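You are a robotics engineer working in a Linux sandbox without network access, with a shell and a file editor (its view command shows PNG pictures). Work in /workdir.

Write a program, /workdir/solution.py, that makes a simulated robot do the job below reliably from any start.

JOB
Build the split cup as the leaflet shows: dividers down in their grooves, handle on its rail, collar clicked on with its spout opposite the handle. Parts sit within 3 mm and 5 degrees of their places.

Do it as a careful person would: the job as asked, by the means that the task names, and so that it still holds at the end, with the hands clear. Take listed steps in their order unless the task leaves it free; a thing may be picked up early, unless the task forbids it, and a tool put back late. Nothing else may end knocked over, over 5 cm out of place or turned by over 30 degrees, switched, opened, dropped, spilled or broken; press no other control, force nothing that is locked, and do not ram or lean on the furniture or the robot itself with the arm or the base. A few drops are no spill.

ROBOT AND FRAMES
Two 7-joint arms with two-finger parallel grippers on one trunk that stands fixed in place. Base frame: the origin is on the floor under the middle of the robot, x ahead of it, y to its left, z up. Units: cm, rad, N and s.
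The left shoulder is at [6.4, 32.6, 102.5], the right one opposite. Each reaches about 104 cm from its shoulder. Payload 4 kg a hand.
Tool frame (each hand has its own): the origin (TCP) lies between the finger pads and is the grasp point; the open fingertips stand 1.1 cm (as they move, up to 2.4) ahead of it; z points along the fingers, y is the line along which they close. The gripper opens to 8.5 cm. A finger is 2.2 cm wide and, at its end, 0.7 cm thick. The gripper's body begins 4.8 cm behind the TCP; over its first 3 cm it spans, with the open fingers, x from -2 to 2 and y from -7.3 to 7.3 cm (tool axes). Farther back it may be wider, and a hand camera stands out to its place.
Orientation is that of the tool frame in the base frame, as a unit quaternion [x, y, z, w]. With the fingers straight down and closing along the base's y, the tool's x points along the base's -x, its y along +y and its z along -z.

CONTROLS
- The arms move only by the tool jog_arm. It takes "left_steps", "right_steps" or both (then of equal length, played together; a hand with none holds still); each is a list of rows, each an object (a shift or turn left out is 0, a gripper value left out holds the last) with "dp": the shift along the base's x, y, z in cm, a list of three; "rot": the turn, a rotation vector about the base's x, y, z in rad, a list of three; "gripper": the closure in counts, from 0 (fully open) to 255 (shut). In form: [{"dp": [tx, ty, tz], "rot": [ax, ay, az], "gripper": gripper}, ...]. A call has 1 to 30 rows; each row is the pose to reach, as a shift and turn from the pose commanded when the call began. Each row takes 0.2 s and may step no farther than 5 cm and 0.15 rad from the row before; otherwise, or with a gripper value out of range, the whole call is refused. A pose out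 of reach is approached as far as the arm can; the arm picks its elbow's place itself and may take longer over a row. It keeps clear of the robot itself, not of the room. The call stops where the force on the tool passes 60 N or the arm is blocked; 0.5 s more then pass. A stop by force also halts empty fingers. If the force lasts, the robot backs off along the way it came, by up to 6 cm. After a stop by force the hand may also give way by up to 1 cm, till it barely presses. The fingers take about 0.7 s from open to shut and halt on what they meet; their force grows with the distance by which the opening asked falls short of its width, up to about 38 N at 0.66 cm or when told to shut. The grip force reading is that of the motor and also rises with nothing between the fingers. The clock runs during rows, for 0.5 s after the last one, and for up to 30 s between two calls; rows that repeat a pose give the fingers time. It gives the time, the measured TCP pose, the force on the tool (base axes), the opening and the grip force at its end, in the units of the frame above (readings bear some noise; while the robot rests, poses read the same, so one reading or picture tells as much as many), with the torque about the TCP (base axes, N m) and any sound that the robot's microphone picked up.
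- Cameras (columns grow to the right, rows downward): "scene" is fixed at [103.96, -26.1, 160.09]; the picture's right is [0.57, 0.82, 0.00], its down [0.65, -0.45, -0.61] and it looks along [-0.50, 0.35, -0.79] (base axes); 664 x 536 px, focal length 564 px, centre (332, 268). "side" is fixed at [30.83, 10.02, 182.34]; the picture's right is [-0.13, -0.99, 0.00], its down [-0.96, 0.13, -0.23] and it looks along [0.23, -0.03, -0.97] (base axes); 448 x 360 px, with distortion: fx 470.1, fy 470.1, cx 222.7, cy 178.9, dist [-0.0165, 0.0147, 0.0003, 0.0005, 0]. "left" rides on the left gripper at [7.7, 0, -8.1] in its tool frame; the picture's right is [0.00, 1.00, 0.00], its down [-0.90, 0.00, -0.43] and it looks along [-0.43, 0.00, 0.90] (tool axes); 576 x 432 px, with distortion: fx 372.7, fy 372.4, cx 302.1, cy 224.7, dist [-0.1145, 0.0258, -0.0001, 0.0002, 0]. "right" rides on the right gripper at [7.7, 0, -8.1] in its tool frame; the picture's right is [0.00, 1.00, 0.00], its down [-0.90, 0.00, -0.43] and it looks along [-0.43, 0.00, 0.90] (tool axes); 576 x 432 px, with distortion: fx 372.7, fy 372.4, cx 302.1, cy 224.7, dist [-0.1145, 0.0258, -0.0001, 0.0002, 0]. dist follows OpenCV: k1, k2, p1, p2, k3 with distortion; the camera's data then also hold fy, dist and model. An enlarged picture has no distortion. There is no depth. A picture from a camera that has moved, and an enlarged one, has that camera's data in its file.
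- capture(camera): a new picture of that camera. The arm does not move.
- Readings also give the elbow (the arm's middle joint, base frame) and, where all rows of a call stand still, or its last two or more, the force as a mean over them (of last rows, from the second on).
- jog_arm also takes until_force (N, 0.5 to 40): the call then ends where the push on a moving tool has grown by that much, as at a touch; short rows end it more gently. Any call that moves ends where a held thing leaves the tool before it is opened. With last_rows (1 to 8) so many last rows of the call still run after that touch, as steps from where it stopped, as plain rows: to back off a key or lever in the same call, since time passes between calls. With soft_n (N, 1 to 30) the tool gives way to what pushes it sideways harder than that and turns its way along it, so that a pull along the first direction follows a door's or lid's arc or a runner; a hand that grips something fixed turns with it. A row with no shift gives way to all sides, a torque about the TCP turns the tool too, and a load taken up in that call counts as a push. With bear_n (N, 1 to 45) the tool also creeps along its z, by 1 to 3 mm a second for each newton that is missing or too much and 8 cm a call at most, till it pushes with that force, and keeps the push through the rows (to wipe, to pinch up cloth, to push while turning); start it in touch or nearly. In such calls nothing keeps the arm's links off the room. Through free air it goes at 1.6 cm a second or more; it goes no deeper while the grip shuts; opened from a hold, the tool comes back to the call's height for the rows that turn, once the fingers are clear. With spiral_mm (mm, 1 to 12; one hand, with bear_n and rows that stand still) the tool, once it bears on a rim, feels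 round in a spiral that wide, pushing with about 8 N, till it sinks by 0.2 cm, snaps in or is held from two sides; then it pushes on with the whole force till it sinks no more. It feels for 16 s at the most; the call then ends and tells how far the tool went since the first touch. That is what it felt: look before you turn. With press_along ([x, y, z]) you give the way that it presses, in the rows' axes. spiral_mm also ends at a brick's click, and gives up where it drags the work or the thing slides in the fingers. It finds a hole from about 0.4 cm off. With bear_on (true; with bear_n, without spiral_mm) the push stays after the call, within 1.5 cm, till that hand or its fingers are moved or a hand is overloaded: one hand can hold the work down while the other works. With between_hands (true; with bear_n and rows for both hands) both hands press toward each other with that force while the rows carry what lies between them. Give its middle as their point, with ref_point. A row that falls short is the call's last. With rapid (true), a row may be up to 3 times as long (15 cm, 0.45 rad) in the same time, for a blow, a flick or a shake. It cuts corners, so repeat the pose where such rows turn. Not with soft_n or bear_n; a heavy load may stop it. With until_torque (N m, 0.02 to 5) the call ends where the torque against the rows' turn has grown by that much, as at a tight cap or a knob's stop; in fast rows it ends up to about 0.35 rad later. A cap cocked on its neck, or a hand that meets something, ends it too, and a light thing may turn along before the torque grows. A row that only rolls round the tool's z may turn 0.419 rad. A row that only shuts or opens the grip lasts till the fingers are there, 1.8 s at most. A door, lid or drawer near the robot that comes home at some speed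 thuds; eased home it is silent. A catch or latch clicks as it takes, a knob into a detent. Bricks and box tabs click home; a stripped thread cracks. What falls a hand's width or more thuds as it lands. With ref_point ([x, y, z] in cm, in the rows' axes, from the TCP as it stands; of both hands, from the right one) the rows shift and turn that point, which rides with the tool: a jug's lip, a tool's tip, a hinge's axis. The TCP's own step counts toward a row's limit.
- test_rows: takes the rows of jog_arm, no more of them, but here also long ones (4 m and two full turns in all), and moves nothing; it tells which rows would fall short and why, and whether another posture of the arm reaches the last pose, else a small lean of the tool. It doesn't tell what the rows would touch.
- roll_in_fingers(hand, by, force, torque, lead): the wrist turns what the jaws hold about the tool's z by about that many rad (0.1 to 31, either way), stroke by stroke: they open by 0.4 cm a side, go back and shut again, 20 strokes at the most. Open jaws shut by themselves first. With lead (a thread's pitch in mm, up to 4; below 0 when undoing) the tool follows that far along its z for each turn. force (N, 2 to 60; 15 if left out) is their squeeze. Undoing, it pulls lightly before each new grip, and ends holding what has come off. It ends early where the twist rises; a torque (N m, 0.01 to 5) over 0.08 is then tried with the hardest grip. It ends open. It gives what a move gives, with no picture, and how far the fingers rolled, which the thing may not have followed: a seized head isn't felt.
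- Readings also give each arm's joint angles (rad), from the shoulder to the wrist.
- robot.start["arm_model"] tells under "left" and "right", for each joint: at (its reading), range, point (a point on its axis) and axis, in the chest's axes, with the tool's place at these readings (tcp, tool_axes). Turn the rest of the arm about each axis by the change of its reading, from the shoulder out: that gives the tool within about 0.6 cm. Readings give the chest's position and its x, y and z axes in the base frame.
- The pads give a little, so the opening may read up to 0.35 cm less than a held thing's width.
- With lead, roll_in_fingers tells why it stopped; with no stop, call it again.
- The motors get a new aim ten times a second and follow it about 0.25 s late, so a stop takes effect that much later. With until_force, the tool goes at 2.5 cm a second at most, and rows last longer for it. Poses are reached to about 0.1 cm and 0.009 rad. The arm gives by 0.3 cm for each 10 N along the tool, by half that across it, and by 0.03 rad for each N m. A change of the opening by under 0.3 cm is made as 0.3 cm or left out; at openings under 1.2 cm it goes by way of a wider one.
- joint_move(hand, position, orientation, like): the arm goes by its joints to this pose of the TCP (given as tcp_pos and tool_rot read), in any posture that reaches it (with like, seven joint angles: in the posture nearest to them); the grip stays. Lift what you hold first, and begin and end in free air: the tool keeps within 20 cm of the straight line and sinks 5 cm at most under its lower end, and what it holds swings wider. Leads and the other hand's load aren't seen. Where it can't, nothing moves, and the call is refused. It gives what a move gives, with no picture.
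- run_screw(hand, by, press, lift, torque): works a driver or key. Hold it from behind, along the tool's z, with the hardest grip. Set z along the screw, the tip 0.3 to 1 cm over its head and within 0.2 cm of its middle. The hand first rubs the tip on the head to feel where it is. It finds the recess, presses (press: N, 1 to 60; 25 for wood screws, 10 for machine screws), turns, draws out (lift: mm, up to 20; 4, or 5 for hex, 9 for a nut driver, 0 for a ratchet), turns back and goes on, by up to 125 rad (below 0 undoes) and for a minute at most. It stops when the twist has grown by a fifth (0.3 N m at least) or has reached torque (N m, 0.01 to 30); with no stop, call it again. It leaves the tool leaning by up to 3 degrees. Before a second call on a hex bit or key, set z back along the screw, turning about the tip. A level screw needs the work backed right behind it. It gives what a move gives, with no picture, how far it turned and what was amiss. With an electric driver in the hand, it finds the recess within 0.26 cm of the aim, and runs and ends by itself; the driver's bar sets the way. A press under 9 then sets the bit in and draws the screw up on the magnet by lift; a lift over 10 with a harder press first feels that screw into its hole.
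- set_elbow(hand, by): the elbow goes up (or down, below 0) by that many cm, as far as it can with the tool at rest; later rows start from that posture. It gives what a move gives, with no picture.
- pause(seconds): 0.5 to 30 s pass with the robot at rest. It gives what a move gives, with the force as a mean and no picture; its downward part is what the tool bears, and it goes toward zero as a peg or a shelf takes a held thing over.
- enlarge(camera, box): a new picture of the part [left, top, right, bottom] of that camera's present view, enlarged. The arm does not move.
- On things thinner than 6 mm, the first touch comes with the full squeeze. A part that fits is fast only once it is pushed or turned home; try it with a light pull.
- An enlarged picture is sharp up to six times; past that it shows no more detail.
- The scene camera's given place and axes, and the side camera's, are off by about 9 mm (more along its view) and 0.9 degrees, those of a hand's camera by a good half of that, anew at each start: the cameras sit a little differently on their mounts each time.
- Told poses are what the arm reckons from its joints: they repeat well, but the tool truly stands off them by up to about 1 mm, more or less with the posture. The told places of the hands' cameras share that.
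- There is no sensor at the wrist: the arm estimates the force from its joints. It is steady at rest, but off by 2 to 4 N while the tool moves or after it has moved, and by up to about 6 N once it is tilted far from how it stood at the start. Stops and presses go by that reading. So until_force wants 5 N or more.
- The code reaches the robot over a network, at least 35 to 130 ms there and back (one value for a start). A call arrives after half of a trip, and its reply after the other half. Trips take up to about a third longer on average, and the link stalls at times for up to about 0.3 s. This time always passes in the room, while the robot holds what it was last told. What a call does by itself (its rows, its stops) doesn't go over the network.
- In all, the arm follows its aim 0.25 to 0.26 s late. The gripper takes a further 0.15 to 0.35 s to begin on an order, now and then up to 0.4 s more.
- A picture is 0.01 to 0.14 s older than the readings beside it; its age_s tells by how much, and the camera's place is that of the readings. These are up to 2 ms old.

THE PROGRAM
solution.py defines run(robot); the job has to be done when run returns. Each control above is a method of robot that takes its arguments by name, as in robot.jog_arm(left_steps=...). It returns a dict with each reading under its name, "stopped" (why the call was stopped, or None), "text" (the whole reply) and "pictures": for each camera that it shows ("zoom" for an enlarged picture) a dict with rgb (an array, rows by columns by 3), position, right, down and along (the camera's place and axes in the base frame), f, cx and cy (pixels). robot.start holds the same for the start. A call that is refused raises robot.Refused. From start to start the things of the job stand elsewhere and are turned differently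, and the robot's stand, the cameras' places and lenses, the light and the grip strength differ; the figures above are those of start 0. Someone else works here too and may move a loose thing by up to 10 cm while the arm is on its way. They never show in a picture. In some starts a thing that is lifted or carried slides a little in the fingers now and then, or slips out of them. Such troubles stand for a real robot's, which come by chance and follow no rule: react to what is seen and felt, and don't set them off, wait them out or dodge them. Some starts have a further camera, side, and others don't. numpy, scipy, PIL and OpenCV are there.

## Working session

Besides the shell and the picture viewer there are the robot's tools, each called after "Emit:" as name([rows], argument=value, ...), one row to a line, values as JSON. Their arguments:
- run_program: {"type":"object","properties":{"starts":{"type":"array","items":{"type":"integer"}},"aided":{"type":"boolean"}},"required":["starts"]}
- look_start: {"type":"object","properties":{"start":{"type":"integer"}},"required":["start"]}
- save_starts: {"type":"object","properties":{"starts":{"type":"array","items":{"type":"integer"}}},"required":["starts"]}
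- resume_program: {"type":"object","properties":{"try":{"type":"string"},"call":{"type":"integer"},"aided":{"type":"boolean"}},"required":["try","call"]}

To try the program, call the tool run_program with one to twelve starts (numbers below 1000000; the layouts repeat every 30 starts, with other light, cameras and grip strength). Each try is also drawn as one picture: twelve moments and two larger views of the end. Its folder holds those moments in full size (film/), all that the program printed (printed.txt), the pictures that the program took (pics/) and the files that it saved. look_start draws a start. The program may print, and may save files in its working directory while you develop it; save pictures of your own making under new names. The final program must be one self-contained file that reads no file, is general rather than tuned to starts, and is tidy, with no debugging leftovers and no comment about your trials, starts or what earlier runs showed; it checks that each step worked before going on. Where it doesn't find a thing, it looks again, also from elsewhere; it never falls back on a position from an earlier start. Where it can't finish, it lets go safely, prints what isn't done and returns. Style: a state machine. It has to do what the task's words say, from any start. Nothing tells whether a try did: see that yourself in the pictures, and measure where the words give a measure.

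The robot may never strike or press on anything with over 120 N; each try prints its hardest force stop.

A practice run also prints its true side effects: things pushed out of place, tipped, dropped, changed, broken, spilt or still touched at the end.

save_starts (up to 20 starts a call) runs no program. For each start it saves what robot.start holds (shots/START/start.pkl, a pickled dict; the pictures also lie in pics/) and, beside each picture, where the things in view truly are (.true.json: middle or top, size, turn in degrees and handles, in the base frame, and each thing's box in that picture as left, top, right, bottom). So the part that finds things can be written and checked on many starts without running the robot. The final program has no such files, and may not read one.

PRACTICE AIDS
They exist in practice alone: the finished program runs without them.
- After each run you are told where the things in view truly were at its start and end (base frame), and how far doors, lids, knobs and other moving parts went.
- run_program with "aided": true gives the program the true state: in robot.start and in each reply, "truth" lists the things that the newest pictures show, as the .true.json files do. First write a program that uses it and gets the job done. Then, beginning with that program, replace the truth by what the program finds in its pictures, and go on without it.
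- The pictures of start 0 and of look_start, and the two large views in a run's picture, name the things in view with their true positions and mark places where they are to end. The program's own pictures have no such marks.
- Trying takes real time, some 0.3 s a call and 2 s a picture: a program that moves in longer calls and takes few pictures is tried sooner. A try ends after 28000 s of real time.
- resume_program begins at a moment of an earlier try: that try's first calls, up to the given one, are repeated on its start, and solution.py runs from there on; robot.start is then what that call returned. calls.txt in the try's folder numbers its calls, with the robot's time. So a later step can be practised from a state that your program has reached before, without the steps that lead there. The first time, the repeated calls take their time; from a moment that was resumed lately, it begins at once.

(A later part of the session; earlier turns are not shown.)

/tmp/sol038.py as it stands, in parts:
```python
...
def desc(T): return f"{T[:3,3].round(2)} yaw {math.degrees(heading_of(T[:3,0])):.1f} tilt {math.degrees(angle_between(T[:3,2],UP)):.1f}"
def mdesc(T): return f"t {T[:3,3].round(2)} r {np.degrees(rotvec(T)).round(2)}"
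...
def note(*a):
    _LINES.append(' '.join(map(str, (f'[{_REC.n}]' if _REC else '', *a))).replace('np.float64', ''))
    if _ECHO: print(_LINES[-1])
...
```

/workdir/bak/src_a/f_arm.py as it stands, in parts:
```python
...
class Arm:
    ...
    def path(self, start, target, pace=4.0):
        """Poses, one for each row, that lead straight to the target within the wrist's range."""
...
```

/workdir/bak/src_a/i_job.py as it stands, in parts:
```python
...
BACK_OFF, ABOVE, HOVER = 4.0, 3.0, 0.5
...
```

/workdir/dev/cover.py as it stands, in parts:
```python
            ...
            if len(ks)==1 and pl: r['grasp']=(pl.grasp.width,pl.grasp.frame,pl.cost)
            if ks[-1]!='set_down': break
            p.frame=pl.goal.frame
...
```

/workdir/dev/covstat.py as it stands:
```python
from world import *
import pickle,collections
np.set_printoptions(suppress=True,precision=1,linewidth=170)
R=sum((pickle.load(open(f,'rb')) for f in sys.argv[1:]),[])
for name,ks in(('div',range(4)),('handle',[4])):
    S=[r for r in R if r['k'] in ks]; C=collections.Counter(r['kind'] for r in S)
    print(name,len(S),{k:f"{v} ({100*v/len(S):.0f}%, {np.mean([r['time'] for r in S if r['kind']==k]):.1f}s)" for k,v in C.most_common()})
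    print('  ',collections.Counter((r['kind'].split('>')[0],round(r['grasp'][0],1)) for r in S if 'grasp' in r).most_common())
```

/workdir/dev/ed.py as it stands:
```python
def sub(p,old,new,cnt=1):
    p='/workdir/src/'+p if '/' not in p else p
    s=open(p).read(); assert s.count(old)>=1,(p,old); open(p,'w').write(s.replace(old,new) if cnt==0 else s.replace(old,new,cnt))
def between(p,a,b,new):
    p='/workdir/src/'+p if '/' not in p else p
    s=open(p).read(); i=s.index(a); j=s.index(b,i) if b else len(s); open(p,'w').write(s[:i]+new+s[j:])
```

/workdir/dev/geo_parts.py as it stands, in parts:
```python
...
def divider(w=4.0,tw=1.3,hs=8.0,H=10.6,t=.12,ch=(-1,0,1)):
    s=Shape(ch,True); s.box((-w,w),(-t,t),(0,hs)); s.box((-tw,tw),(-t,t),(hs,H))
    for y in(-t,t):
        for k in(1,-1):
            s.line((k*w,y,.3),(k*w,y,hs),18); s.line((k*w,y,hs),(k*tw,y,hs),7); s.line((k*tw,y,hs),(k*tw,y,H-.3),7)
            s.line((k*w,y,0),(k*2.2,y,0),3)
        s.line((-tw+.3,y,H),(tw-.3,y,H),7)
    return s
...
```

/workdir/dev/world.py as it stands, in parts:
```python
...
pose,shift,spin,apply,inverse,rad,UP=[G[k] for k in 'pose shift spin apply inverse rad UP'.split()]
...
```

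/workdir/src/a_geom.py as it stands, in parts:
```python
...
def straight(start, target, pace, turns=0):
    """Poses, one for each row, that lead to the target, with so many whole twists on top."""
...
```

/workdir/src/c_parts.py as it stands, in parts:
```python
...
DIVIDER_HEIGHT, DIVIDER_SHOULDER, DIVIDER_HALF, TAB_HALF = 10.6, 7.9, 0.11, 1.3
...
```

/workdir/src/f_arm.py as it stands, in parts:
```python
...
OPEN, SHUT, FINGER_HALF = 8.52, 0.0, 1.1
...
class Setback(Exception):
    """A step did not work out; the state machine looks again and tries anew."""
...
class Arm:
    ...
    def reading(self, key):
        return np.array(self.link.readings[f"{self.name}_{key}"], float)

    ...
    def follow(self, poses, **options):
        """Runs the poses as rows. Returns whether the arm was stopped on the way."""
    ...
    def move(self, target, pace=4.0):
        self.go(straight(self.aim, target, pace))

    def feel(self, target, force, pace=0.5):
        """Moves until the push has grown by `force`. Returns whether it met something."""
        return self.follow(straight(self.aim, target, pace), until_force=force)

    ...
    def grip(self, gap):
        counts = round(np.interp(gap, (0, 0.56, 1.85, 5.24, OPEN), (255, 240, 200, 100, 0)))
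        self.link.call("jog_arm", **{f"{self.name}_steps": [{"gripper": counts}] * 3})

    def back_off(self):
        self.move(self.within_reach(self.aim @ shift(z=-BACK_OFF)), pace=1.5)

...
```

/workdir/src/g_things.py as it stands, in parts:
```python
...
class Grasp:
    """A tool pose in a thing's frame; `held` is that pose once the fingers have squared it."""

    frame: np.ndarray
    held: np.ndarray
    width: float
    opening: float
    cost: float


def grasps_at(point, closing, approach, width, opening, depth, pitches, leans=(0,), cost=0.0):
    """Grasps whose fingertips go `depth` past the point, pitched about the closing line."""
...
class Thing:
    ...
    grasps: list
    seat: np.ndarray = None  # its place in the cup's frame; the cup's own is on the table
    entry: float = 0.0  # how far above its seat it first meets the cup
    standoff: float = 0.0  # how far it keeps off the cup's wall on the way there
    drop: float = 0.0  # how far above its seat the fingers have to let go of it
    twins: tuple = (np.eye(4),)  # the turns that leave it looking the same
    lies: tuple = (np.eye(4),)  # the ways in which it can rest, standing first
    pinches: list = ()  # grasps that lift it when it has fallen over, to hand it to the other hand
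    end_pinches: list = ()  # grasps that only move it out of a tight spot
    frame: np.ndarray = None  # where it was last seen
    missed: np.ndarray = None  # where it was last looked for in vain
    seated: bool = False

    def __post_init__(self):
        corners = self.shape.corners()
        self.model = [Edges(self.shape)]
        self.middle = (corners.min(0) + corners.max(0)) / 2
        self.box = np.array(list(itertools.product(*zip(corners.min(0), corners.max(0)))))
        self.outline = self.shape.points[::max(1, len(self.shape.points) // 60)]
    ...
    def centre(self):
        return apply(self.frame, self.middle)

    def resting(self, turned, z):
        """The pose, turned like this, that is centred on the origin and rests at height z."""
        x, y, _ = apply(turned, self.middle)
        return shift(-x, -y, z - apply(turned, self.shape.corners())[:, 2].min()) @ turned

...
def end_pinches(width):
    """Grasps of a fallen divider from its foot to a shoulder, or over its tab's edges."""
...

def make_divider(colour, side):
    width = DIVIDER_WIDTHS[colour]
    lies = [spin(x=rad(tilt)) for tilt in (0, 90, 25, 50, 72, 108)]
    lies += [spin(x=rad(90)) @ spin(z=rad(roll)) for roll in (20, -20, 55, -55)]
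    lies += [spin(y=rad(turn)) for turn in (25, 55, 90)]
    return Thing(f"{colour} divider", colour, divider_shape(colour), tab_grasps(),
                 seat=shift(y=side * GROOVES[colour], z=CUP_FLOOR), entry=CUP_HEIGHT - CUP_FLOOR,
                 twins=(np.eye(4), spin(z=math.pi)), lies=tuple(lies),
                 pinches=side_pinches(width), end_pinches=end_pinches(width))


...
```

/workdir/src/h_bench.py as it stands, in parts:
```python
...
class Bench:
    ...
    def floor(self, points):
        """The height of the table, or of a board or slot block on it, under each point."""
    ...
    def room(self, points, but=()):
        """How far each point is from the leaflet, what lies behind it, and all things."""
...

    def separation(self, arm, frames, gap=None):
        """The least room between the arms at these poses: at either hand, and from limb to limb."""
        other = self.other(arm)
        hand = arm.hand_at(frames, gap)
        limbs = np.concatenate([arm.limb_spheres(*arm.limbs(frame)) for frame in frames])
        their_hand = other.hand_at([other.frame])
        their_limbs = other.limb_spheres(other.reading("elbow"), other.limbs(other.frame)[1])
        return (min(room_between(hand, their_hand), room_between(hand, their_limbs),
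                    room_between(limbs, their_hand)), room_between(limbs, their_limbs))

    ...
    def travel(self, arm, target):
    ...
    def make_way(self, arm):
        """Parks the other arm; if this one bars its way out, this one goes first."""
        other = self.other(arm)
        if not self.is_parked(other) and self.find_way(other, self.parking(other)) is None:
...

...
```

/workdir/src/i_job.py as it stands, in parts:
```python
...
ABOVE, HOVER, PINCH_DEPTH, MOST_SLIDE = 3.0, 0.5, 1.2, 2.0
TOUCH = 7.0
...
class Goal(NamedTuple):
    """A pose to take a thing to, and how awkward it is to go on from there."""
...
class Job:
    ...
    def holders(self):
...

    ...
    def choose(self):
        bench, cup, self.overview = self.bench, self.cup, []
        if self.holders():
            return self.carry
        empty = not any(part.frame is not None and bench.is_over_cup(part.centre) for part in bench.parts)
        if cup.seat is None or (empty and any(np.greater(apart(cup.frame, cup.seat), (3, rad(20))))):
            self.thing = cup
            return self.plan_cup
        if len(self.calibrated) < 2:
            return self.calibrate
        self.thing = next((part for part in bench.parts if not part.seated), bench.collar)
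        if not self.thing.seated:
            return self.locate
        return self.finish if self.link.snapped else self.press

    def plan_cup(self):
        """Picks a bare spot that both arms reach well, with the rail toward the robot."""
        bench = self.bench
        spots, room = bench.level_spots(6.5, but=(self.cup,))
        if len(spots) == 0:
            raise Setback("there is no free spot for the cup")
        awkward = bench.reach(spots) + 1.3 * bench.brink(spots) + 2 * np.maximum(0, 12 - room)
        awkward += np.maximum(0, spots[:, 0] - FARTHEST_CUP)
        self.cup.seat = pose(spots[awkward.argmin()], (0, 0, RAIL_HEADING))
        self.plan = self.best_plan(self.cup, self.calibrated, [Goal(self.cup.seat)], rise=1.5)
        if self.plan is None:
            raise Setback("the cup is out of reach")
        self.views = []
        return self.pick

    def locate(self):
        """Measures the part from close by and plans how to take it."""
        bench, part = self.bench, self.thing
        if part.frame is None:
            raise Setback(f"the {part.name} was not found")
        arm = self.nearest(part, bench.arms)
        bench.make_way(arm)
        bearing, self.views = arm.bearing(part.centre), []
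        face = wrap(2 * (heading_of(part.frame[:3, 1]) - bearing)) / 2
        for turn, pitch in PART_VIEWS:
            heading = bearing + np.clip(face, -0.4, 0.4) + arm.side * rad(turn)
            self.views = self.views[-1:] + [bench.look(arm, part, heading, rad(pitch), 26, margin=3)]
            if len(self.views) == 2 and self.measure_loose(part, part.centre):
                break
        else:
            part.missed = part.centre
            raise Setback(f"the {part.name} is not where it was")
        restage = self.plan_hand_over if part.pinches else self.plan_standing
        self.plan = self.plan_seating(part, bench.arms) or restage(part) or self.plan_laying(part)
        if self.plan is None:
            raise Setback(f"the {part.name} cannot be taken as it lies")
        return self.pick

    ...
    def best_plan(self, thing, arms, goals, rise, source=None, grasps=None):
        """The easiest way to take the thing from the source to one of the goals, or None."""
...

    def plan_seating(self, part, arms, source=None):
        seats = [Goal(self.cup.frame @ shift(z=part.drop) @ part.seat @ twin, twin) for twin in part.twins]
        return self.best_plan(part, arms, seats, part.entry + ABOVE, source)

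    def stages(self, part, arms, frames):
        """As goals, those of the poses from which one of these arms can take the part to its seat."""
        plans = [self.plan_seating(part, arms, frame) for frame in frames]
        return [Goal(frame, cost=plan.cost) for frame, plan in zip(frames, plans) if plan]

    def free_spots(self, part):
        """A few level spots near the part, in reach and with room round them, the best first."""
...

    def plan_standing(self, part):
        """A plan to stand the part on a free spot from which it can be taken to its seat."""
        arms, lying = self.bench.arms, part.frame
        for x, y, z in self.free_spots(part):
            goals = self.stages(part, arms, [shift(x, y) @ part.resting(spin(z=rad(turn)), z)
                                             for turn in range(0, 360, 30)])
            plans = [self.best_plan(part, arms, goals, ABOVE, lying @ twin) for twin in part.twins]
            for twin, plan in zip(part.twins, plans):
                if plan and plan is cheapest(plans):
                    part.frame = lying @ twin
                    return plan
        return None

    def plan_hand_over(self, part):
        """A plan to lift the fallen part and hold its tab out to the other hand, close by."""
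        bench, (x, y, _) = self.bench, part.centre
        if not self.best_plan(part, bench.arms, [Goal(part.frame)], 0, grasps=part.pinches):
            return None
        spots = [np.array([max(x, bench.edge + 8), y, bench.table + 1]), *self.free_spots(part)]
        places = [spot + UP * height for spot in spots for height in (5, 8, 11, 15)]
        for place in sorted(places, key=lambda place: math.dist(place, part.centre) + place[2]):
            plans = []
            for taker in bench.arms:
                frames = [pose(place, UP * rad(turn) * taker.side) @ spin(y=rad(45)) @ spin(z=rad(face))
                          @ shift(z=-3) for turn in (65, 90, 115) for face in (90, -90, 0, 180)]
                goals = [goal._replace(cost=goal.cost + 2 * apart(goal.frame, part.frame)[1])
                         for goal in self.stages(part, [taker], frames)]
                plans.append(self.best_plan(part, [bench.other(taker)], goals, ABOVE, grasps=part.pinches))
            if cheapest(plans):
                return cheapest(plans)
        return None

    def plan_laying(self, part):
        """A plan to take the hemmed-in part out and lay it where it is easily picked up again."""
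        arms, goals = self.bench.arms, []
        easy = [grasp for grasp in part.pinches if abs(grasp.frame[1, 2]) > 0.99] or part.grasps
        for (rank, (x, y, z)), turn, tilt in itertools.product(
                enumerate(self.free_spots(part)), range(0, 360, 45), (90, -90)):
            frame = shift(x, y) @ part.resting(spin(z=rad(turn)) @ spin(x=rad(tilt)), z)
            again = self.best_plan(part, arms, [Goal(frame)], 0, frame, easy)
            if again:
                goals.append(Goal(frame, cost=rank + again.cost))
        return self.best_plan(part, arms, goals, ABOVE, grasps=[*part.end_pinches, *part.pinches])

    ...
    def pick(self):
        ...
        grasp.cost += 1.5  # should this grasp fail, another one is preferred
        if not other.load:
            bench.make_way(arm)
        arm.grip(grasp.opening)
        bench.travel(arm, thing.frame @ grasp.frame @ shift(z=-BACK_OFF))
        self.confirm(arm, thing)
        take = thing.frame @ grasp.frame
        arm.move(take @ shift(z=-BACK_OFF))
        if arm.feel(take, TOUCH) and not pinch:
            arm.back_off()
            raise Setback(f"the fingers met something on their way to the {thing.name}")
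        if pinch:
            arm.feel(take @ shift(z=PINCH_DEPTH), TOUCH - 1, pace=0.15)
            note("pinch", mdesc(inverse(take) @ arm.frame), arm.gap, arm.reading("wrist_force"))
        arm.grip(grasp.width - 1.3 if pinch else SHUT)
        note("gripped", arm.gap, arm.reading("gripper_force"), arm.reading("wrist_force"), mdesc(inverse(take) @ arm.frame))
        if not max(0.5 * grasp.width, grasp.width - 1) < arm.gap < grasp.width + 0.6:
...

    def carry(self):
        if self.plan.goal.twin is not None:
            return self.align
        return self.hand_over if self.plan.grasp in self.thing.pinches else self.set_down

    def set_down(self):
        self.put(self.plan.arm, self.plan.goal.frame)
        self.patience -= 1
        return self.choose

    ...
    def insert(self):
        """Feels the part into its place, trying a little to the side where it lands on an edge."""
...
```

View /tmp/m.png

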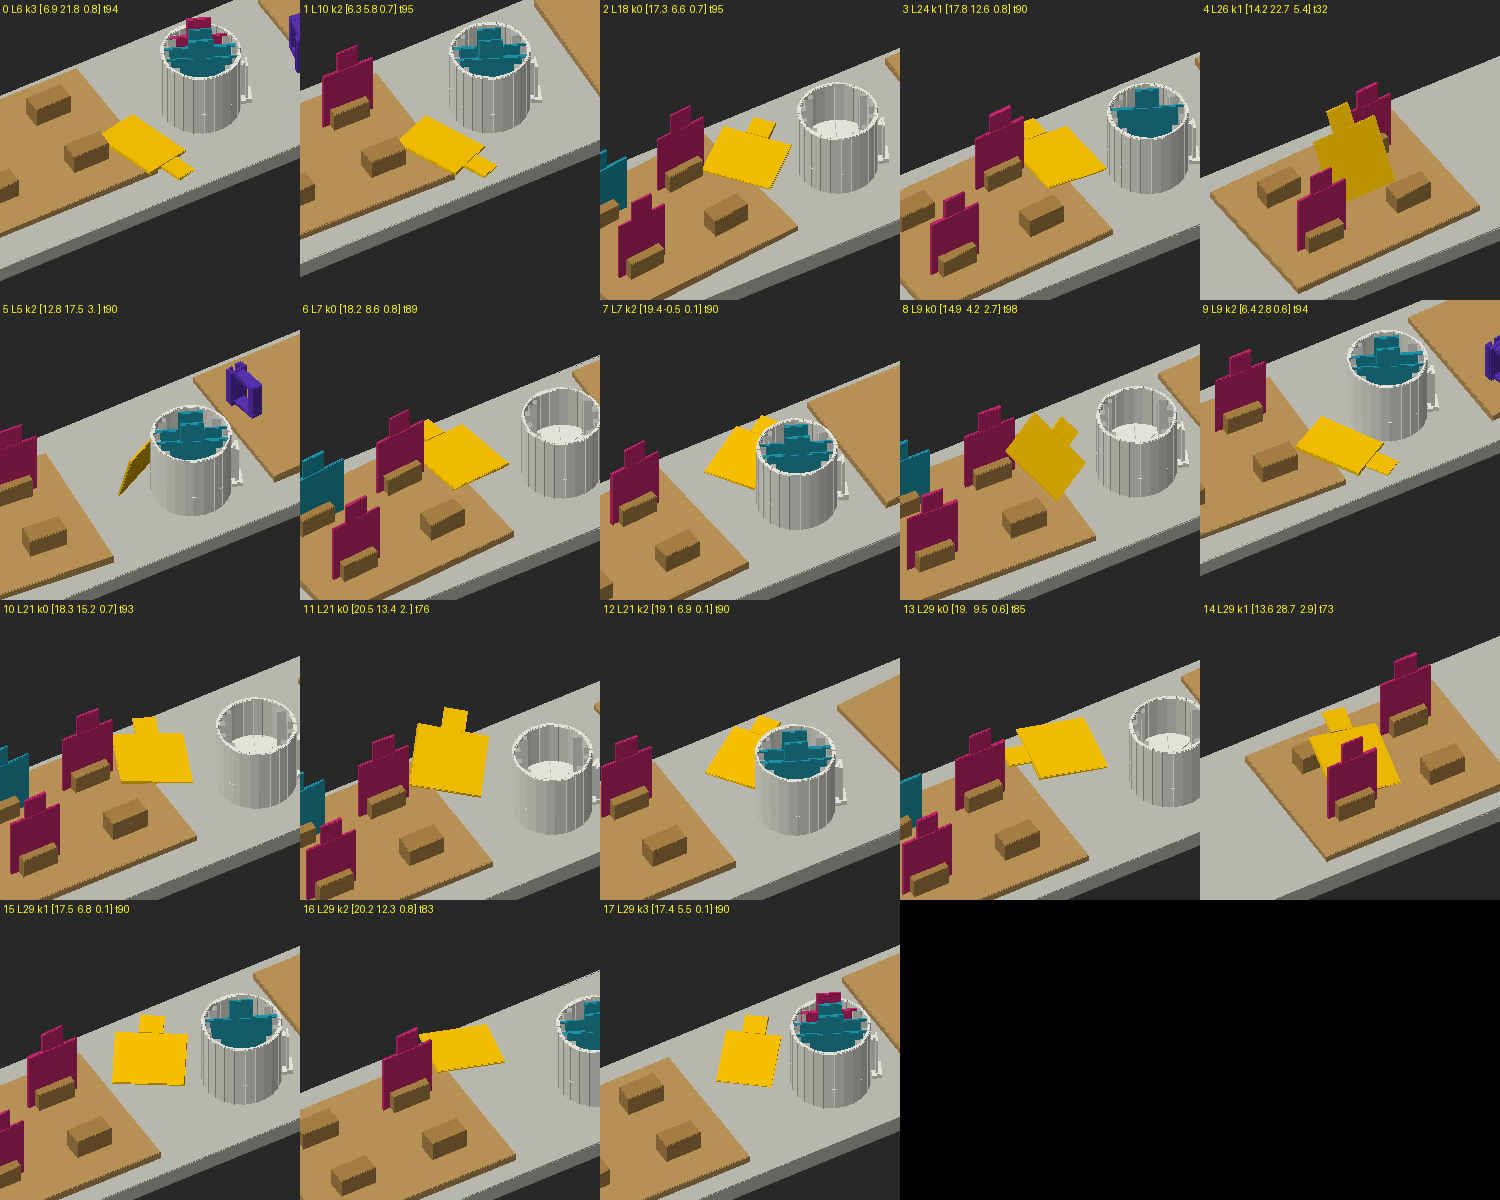

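```bash
cd /workdir && python3 - <<'E'
import sys; sys.path.insert(0,'dev')
from ed import *
sub('g_things.py','''    end_pinches: list = ()  # grasps that only move it out of a tight spot
''','''    end_pinches: list = ()  # grasps that only move it out of a tight spot
    touches: list = ()  # poses of the fingertips on it, to slide it along the table
''')
sub('g_things.py','''def make_divider(''','''def face_touches():
    """Both fingertips, a little apart, on the face of a lying divider."""
    touches = []
    for face, z, turn, pitch in itertools.product((1, -1), (2, 4, 6), range(0, 180, 30), (0, 20, -20, 40, -40)):
        point = (0, face * (DIVIDER_HALF + FINGER_HALF * math.sin(rad(abs(pitch))) + 0.1), z)
        touches += grasps_at(point, spin(y=rad(turn))[:3, 0], (0, -face, 0), 2.0, 2.0, 0, (pitch,),
                             cost=abs(z - 4) / 2)
    return touches


def make_divider(''')
sub('g_things.py','end_pinches=end_pinches(width))','end_pinches=end_pinches(width), touches=face_touches())')
sub('h_bench.py','''    def separation(''','''    def can_slide(self, thing, target):
        """Whether the lying thing gets to the target pose without meeting a thing or a step."""
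        def margins(frames):
            points = np.concatenate([apply(frame, thing.outline) for frame in frames])
            return np.array([self.room(points, (thing,)).min(), (points[:, 2] - self.floor(points)).min()])

        middle = pose(thing.centre)
        local = inverse(middle) @ thing.frame
        way = [frame @ local for frame in straight(middle, target @ inverse(local), 1.0)]
        return (margins(way) > np.minimum(margins([thing.frame]) - 0.1, (0.1, -0.4))).all()

    def separation(''')
sub('i_job.py','''    frame: np.ndarray
    twin: np.ndarray = None  # how the thing is turned in its seat; None if this is not its seat
    cost: float = 0.0
''','''    frame: np.ndarray
    then: object = None  # the state that takes it there
    twin: np.ndarray = None  # if this is its seat, how it is turned in it
    cost: float = 0.0
''')
sub('i_job.py','''        if self.holders():
            return self.carry
''','''        if self.holders():
            return self.plan.goal.then
''')
sub('i_job.py','''        self.plan = self.best_plan(self.cup, self.calibrated, [Goal(self.cup.seat)], rise=1.5)''','''        self.plan = self.best_plan(self.cup, self.calibrated, [Goal(self.cup.seat, self.set_down)], rise=1.5)''')
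sub('i_job.py','return self.pick\n','return self.approach\n',0)
sub('i_job.py','''        restage = self.plan_hand_over if part.pinches else self.plan_standing
        self.plan = self.plan_seating(part, bench.arms) or restage(part) or self.plan_laying(part)
''','''        self.plan = self.plan_part(part)
''')
sub('i_job.py','''    def plan_seating(self, part, arms, source=None):
        seats = [Goal(self.cup.frame @ shift(z=part.drop) @ part.seat @ twin, twin) for twin in part.twins]
''','''    def plan_part(self, part):
        """The most direct of the plans that bring the part nearer to its seat, or None."""
        restage = self.plan_hand_over if part.pinches else self.plan_standing
        return (self.plan_seating(part, self.bench.arms) or restage(part)
                or self.plan_sliding(part) or self.plan_laying(part))

    def plan_seating(self, part, arms, source=None):
        seats = [Goal(self.cup.frame @ shift(z=part.drop) @ part.seat @ twin, self.align, twin)
                 for twin in part.twins]
''')
sub('i_job.py','''    def stages(self, part, arms, frames):''','''    def stages(self, part, arms, frames, then):''')
sub('i_job.py','''[Goal(frame, cost=plan.cost) for frame, plan in''','''[Goal(frame, then, cost=plan.cost) for frame, plan in''')
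sub('i_job.py','''                                             for turn in range(0, 360, 30)])''','''                                             for turn in range(0, 360, 30)], self.set_down)''')
sub('i_job.py','''self.stages(part, [taker], frames)]''','''self.stages(part, [taker], frames, self.hand_over)]''')
between('i_job.py','    def plan_laying(','        if arm.feel(take, TOUCH) and not pinch:','''    def open_lies(self, part, frames, then):
        """As goals, those of the lying poses at which the part is easily picked up."""
        easy = [grasp for grasp in part.pinches if abs(grasp.frame[1, 2]) > 0.99] or part.grasps
        plans = [self.best_plan(part, self.bench.arms, [Goal(frame)], 0, frame, easy) for frame in frames]
        return [Goal(frame, then, cost=3 * plan.cost + math.dist(apply(frame, part.middle), part.centre) / 4)
                for frame, plan in zip(frames, plans) if plan]

    def plan_sliding(self, part):
        """A plan to slide the hemmed-in part, if it lies flat, to where there is room round it."""
        if not part.touches or abs(part.frame[2, 1]) < 0.95:
            return None
        bench, steps = self.bench, (0, 2, -2, 4.5, -4.5, 7, -7)
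        frames = [pose(part.centre + (x, y, 0), UP * rad(turn)) @ pose(-part.centre) @ part.frame
                  for x, y, turn in itertools.product(steps, steps, range(-90, 91, 30))
                  if x >= min(0, bench.edge + 7 - part.centre[0])]
        goals = self.open_lies(part, [frame for frame in frames if bench.can_slide(part, frame)], self.slide)
        goals = sorted(goals, key=lambda goal: goal.cost)[:8]
        return self.best_plan(part, bench.arms, goals, ABOVE, grasps=part.touches)

    def plan_laying(self, part):
        """A plan to take the hemmed-in part out and lay it down on a free spot."""
        frames = [shift(x, y) @ part.resting(spin(z=rad(turn)) @ spin(x=rad(tilt)), z)
                  for x, y, z in self.free_spots(part) for turn in range(0, 360, 45) for tilt in (90, -90)]
        return self.best_plan(part, self.bench.arms, self.open_lies(part, frames, self.set_down), ABOVE,
                              grasps=[*part.end_pinches, *part.pinches])

    # ---- moving a thing

    def approach(self):
        """Brings the fingers in front of the thing, where it rests or in the other hand."""
        bench, thing, arm, grasp = self.bench, self.thing, self.plan.arm, self.plan.grasp
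        note("plan", arm.name, round(self.plan.cost, 2), "grasp", mdesc(grasp.frame), grasp.width, "goal", desc(self.plan.goal.frame), self.plan.goal.then.__name__)
        grasp.cost += 1.5  # should this grasp fail, another one is preferred
        if not bench.other(arm).load:
            bench.make_way(arm)
        arm.grip(grasp.opening)
        bench.travel(arm, thing.frame @ grasp.frame @ shift(z=-BACK_OFF))
        self.confirm(arm, thing)
        arm.move(thing.frame @ grasp.frame @ shift(z=-BACK_OFF))
        return self.slide if grasp in thing.touches else self.pick

    def slide(self):
        """Bears lightly on the lying part and draws it along the table."""
        part, arm, goal = self.thing, self.plan.arm, self.plan.goal.frame
        touch = part.frame @ self.plan.grasp.frame
        arm.move(shift(z=HOVER) @ touch, pace=1.0)
        if not arm.feel(shift(z=-PINCH_DEPTH) @ touch, TOUCH - 1, pace=0.15):
            raise Setback(f"the fingertips did not meet the {part.name}")
        note("touch", mdesc(inverse(touch) @ arm.frame), arm.reading("wrist_force"))
        arm.follow(straight(arm.aim, goal @ inverse(part.frame) @ arm.aim, 0.5),
                   bear_n=TOUCH, press_along=[0, 0, -1])
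        note("slid", mdesc(inverse(goal @ self.plan.grasp.frame) @ arm.frame), arm.reading("wrist_force"))
        arm.aim, part.frame = arm.frame, goal
        arm.back_off()
        self.patience -= 1
        return self.locate

    def pick(self):
        """Grips the thing and lifts it, or has the other hand let go of it."""
        bench, thing, arm, grasp = self.bench, self.thing, self.plan.arm, self.plan.grasp
        other, pinch, take = bench.other(arm), grasp not in thing.grasps, thing.frame @ grasp.frame
''')
sub('i_job.py','''        return self.carry

    def confirm''','''        return self.plan.goal.then

    def confirm''')
between('i_job.py','    def carry(self):','    def set_down(','')
E
cd dev; sed -i "s/if ks\[-1\]!='set_down': break/if ks[-1] not in('set_down','slide'): break/" cover.py; (timeout 570 python3 cover.py /tmp/ph/c0.pkl 9 /tmp/ph/b0.pkl & timeout 570 python3 cover.py /tmp/ph/c1.pkl 9 /tmp/ph/b1.pkl; wait); python3 covstat.py /tmp/ph/c?.pkl;  python3 covdraw.py 'NONE|>.*>' div /tmp/ph/c?.pkl
```

```text
div 397 {'hand_over': '180 (45%, 0.8s)', 'align': '149 (38%, 0.0s)', 'slide>hand_over': '42 (11%, 5.2s)', 'set_down>hand_over': '14 (4%, 4.6s)', 'NONE': '11 (3%, 4.4s)', 'slide>align': '1 (0%, 3.3s)'}
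   [(('hand_over', 6.2), 86), (('align', 0.2), 75), (('align', 2.6), 74), (('hand_over', 8.0), 71), (('slide', 2.0), 43), (('hand_over', 0.2), 15), (('set_down', 7.9), 10), (('hand_over', 5.8), 5), (('set_down', 2.6), 3), (('hand_over', 7.5), 3), (('set_down', 6.2), 1)]
handle 89 {'set_down>align': '51 (57%, 0.7s)', 'align': '19 (21%, 0.0s)', 'set_down>set_down>align': '18 (20%, 4.9s)', 'NONE': '1 (1%, 3.7s)'}
   [(('set_down', 4.2), 43), (('align', 1.6), 19), (('set_down', 4.9), 16), (('set_down', 1.6), 5), (('set_down', 2.1), 3), (('set_down', 0.9), 2)]
```

View /tmp/m.png

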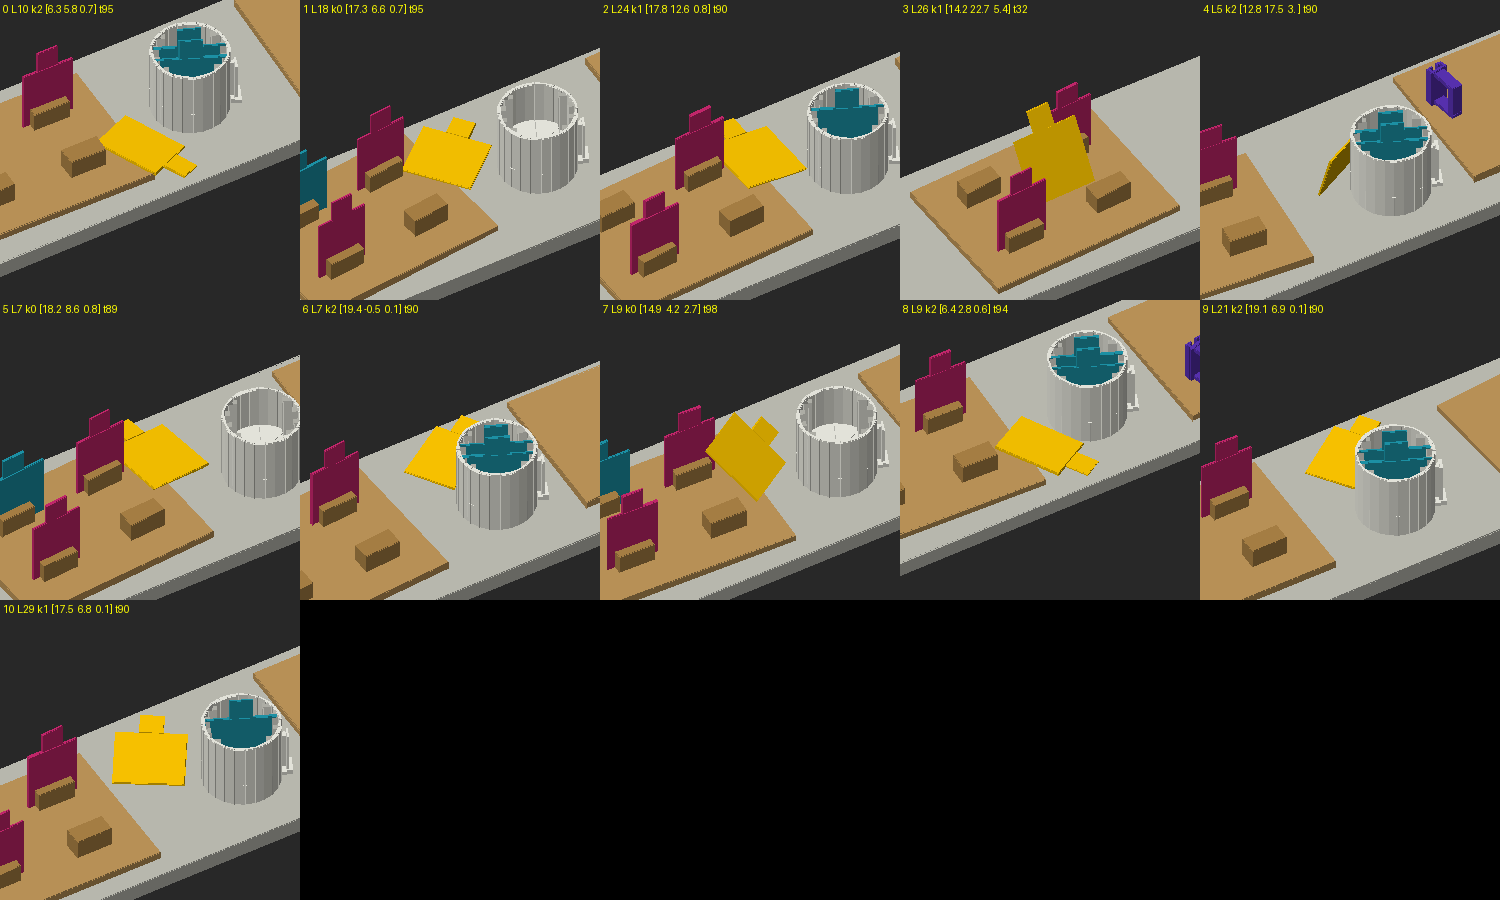

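```bash
cd /workdir && ls && ls src dev bak && wc -l src/*.py solution.py && cat dev/build.sh
```

```text
bak
dev
pics
runs
shots
solution.py
src
start0
bak:
sol_024.py
sol_025.py
sol_026.py
src_a
src_b
src_c
src_d
src_e
src_f
src_g
src_h
src_i
src_j
src_k
tidy_k.py

dev:
ba.py
base.py
brief.sh
build.sh
calls.py
cmpyaw.py
coarse.py
collar_views.pkl
collaryaw.py
covdraw.py
cover.py
covstat.py
cupx.py
cupyaw.py
dbg.py
drops.py
ed.py
fake.py
firstloose.py
geo2.py
geo3.py
geo_cup.py
geo_parts.py
inhand.py
inject.py
joints.py
lay.py
lib.py
mkresume.py
mont.py
moved.py
moves.py
phstat.py
phys.py
planall.py
reall.sh
relerr.py
replay.py
resume.py
resume15.py
sb.py
show.py
surv.py
tail.py
tidy.py
world.py
x_geo.py
x_survey.py

src:
a_geom.py
b_shape.py
c_parts.py
d_fit.py
e_find.py
f_arm.py
g_things.py
h_bench.py
i_job.py
   101 src/a_geom.py
    80 src/b_shape.py
   138 src/c_parts.py
   247 src/d_fit.py
   178 src/e_find.py
   217 src/f_arm.py
   179 src/g_things.py
   319 src/h_bench.py
   729 src/i_job.py
  2059 solution.py
  4247 total
#!/bin/bash
# dev/build.sh [extra files]: development build with recorder
cd /workdir; cat src/[a-z]_*.py "$@" dev/tail.py > solution.py; python3 -m py_compile solution.py && rm -rf __pycache__
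```

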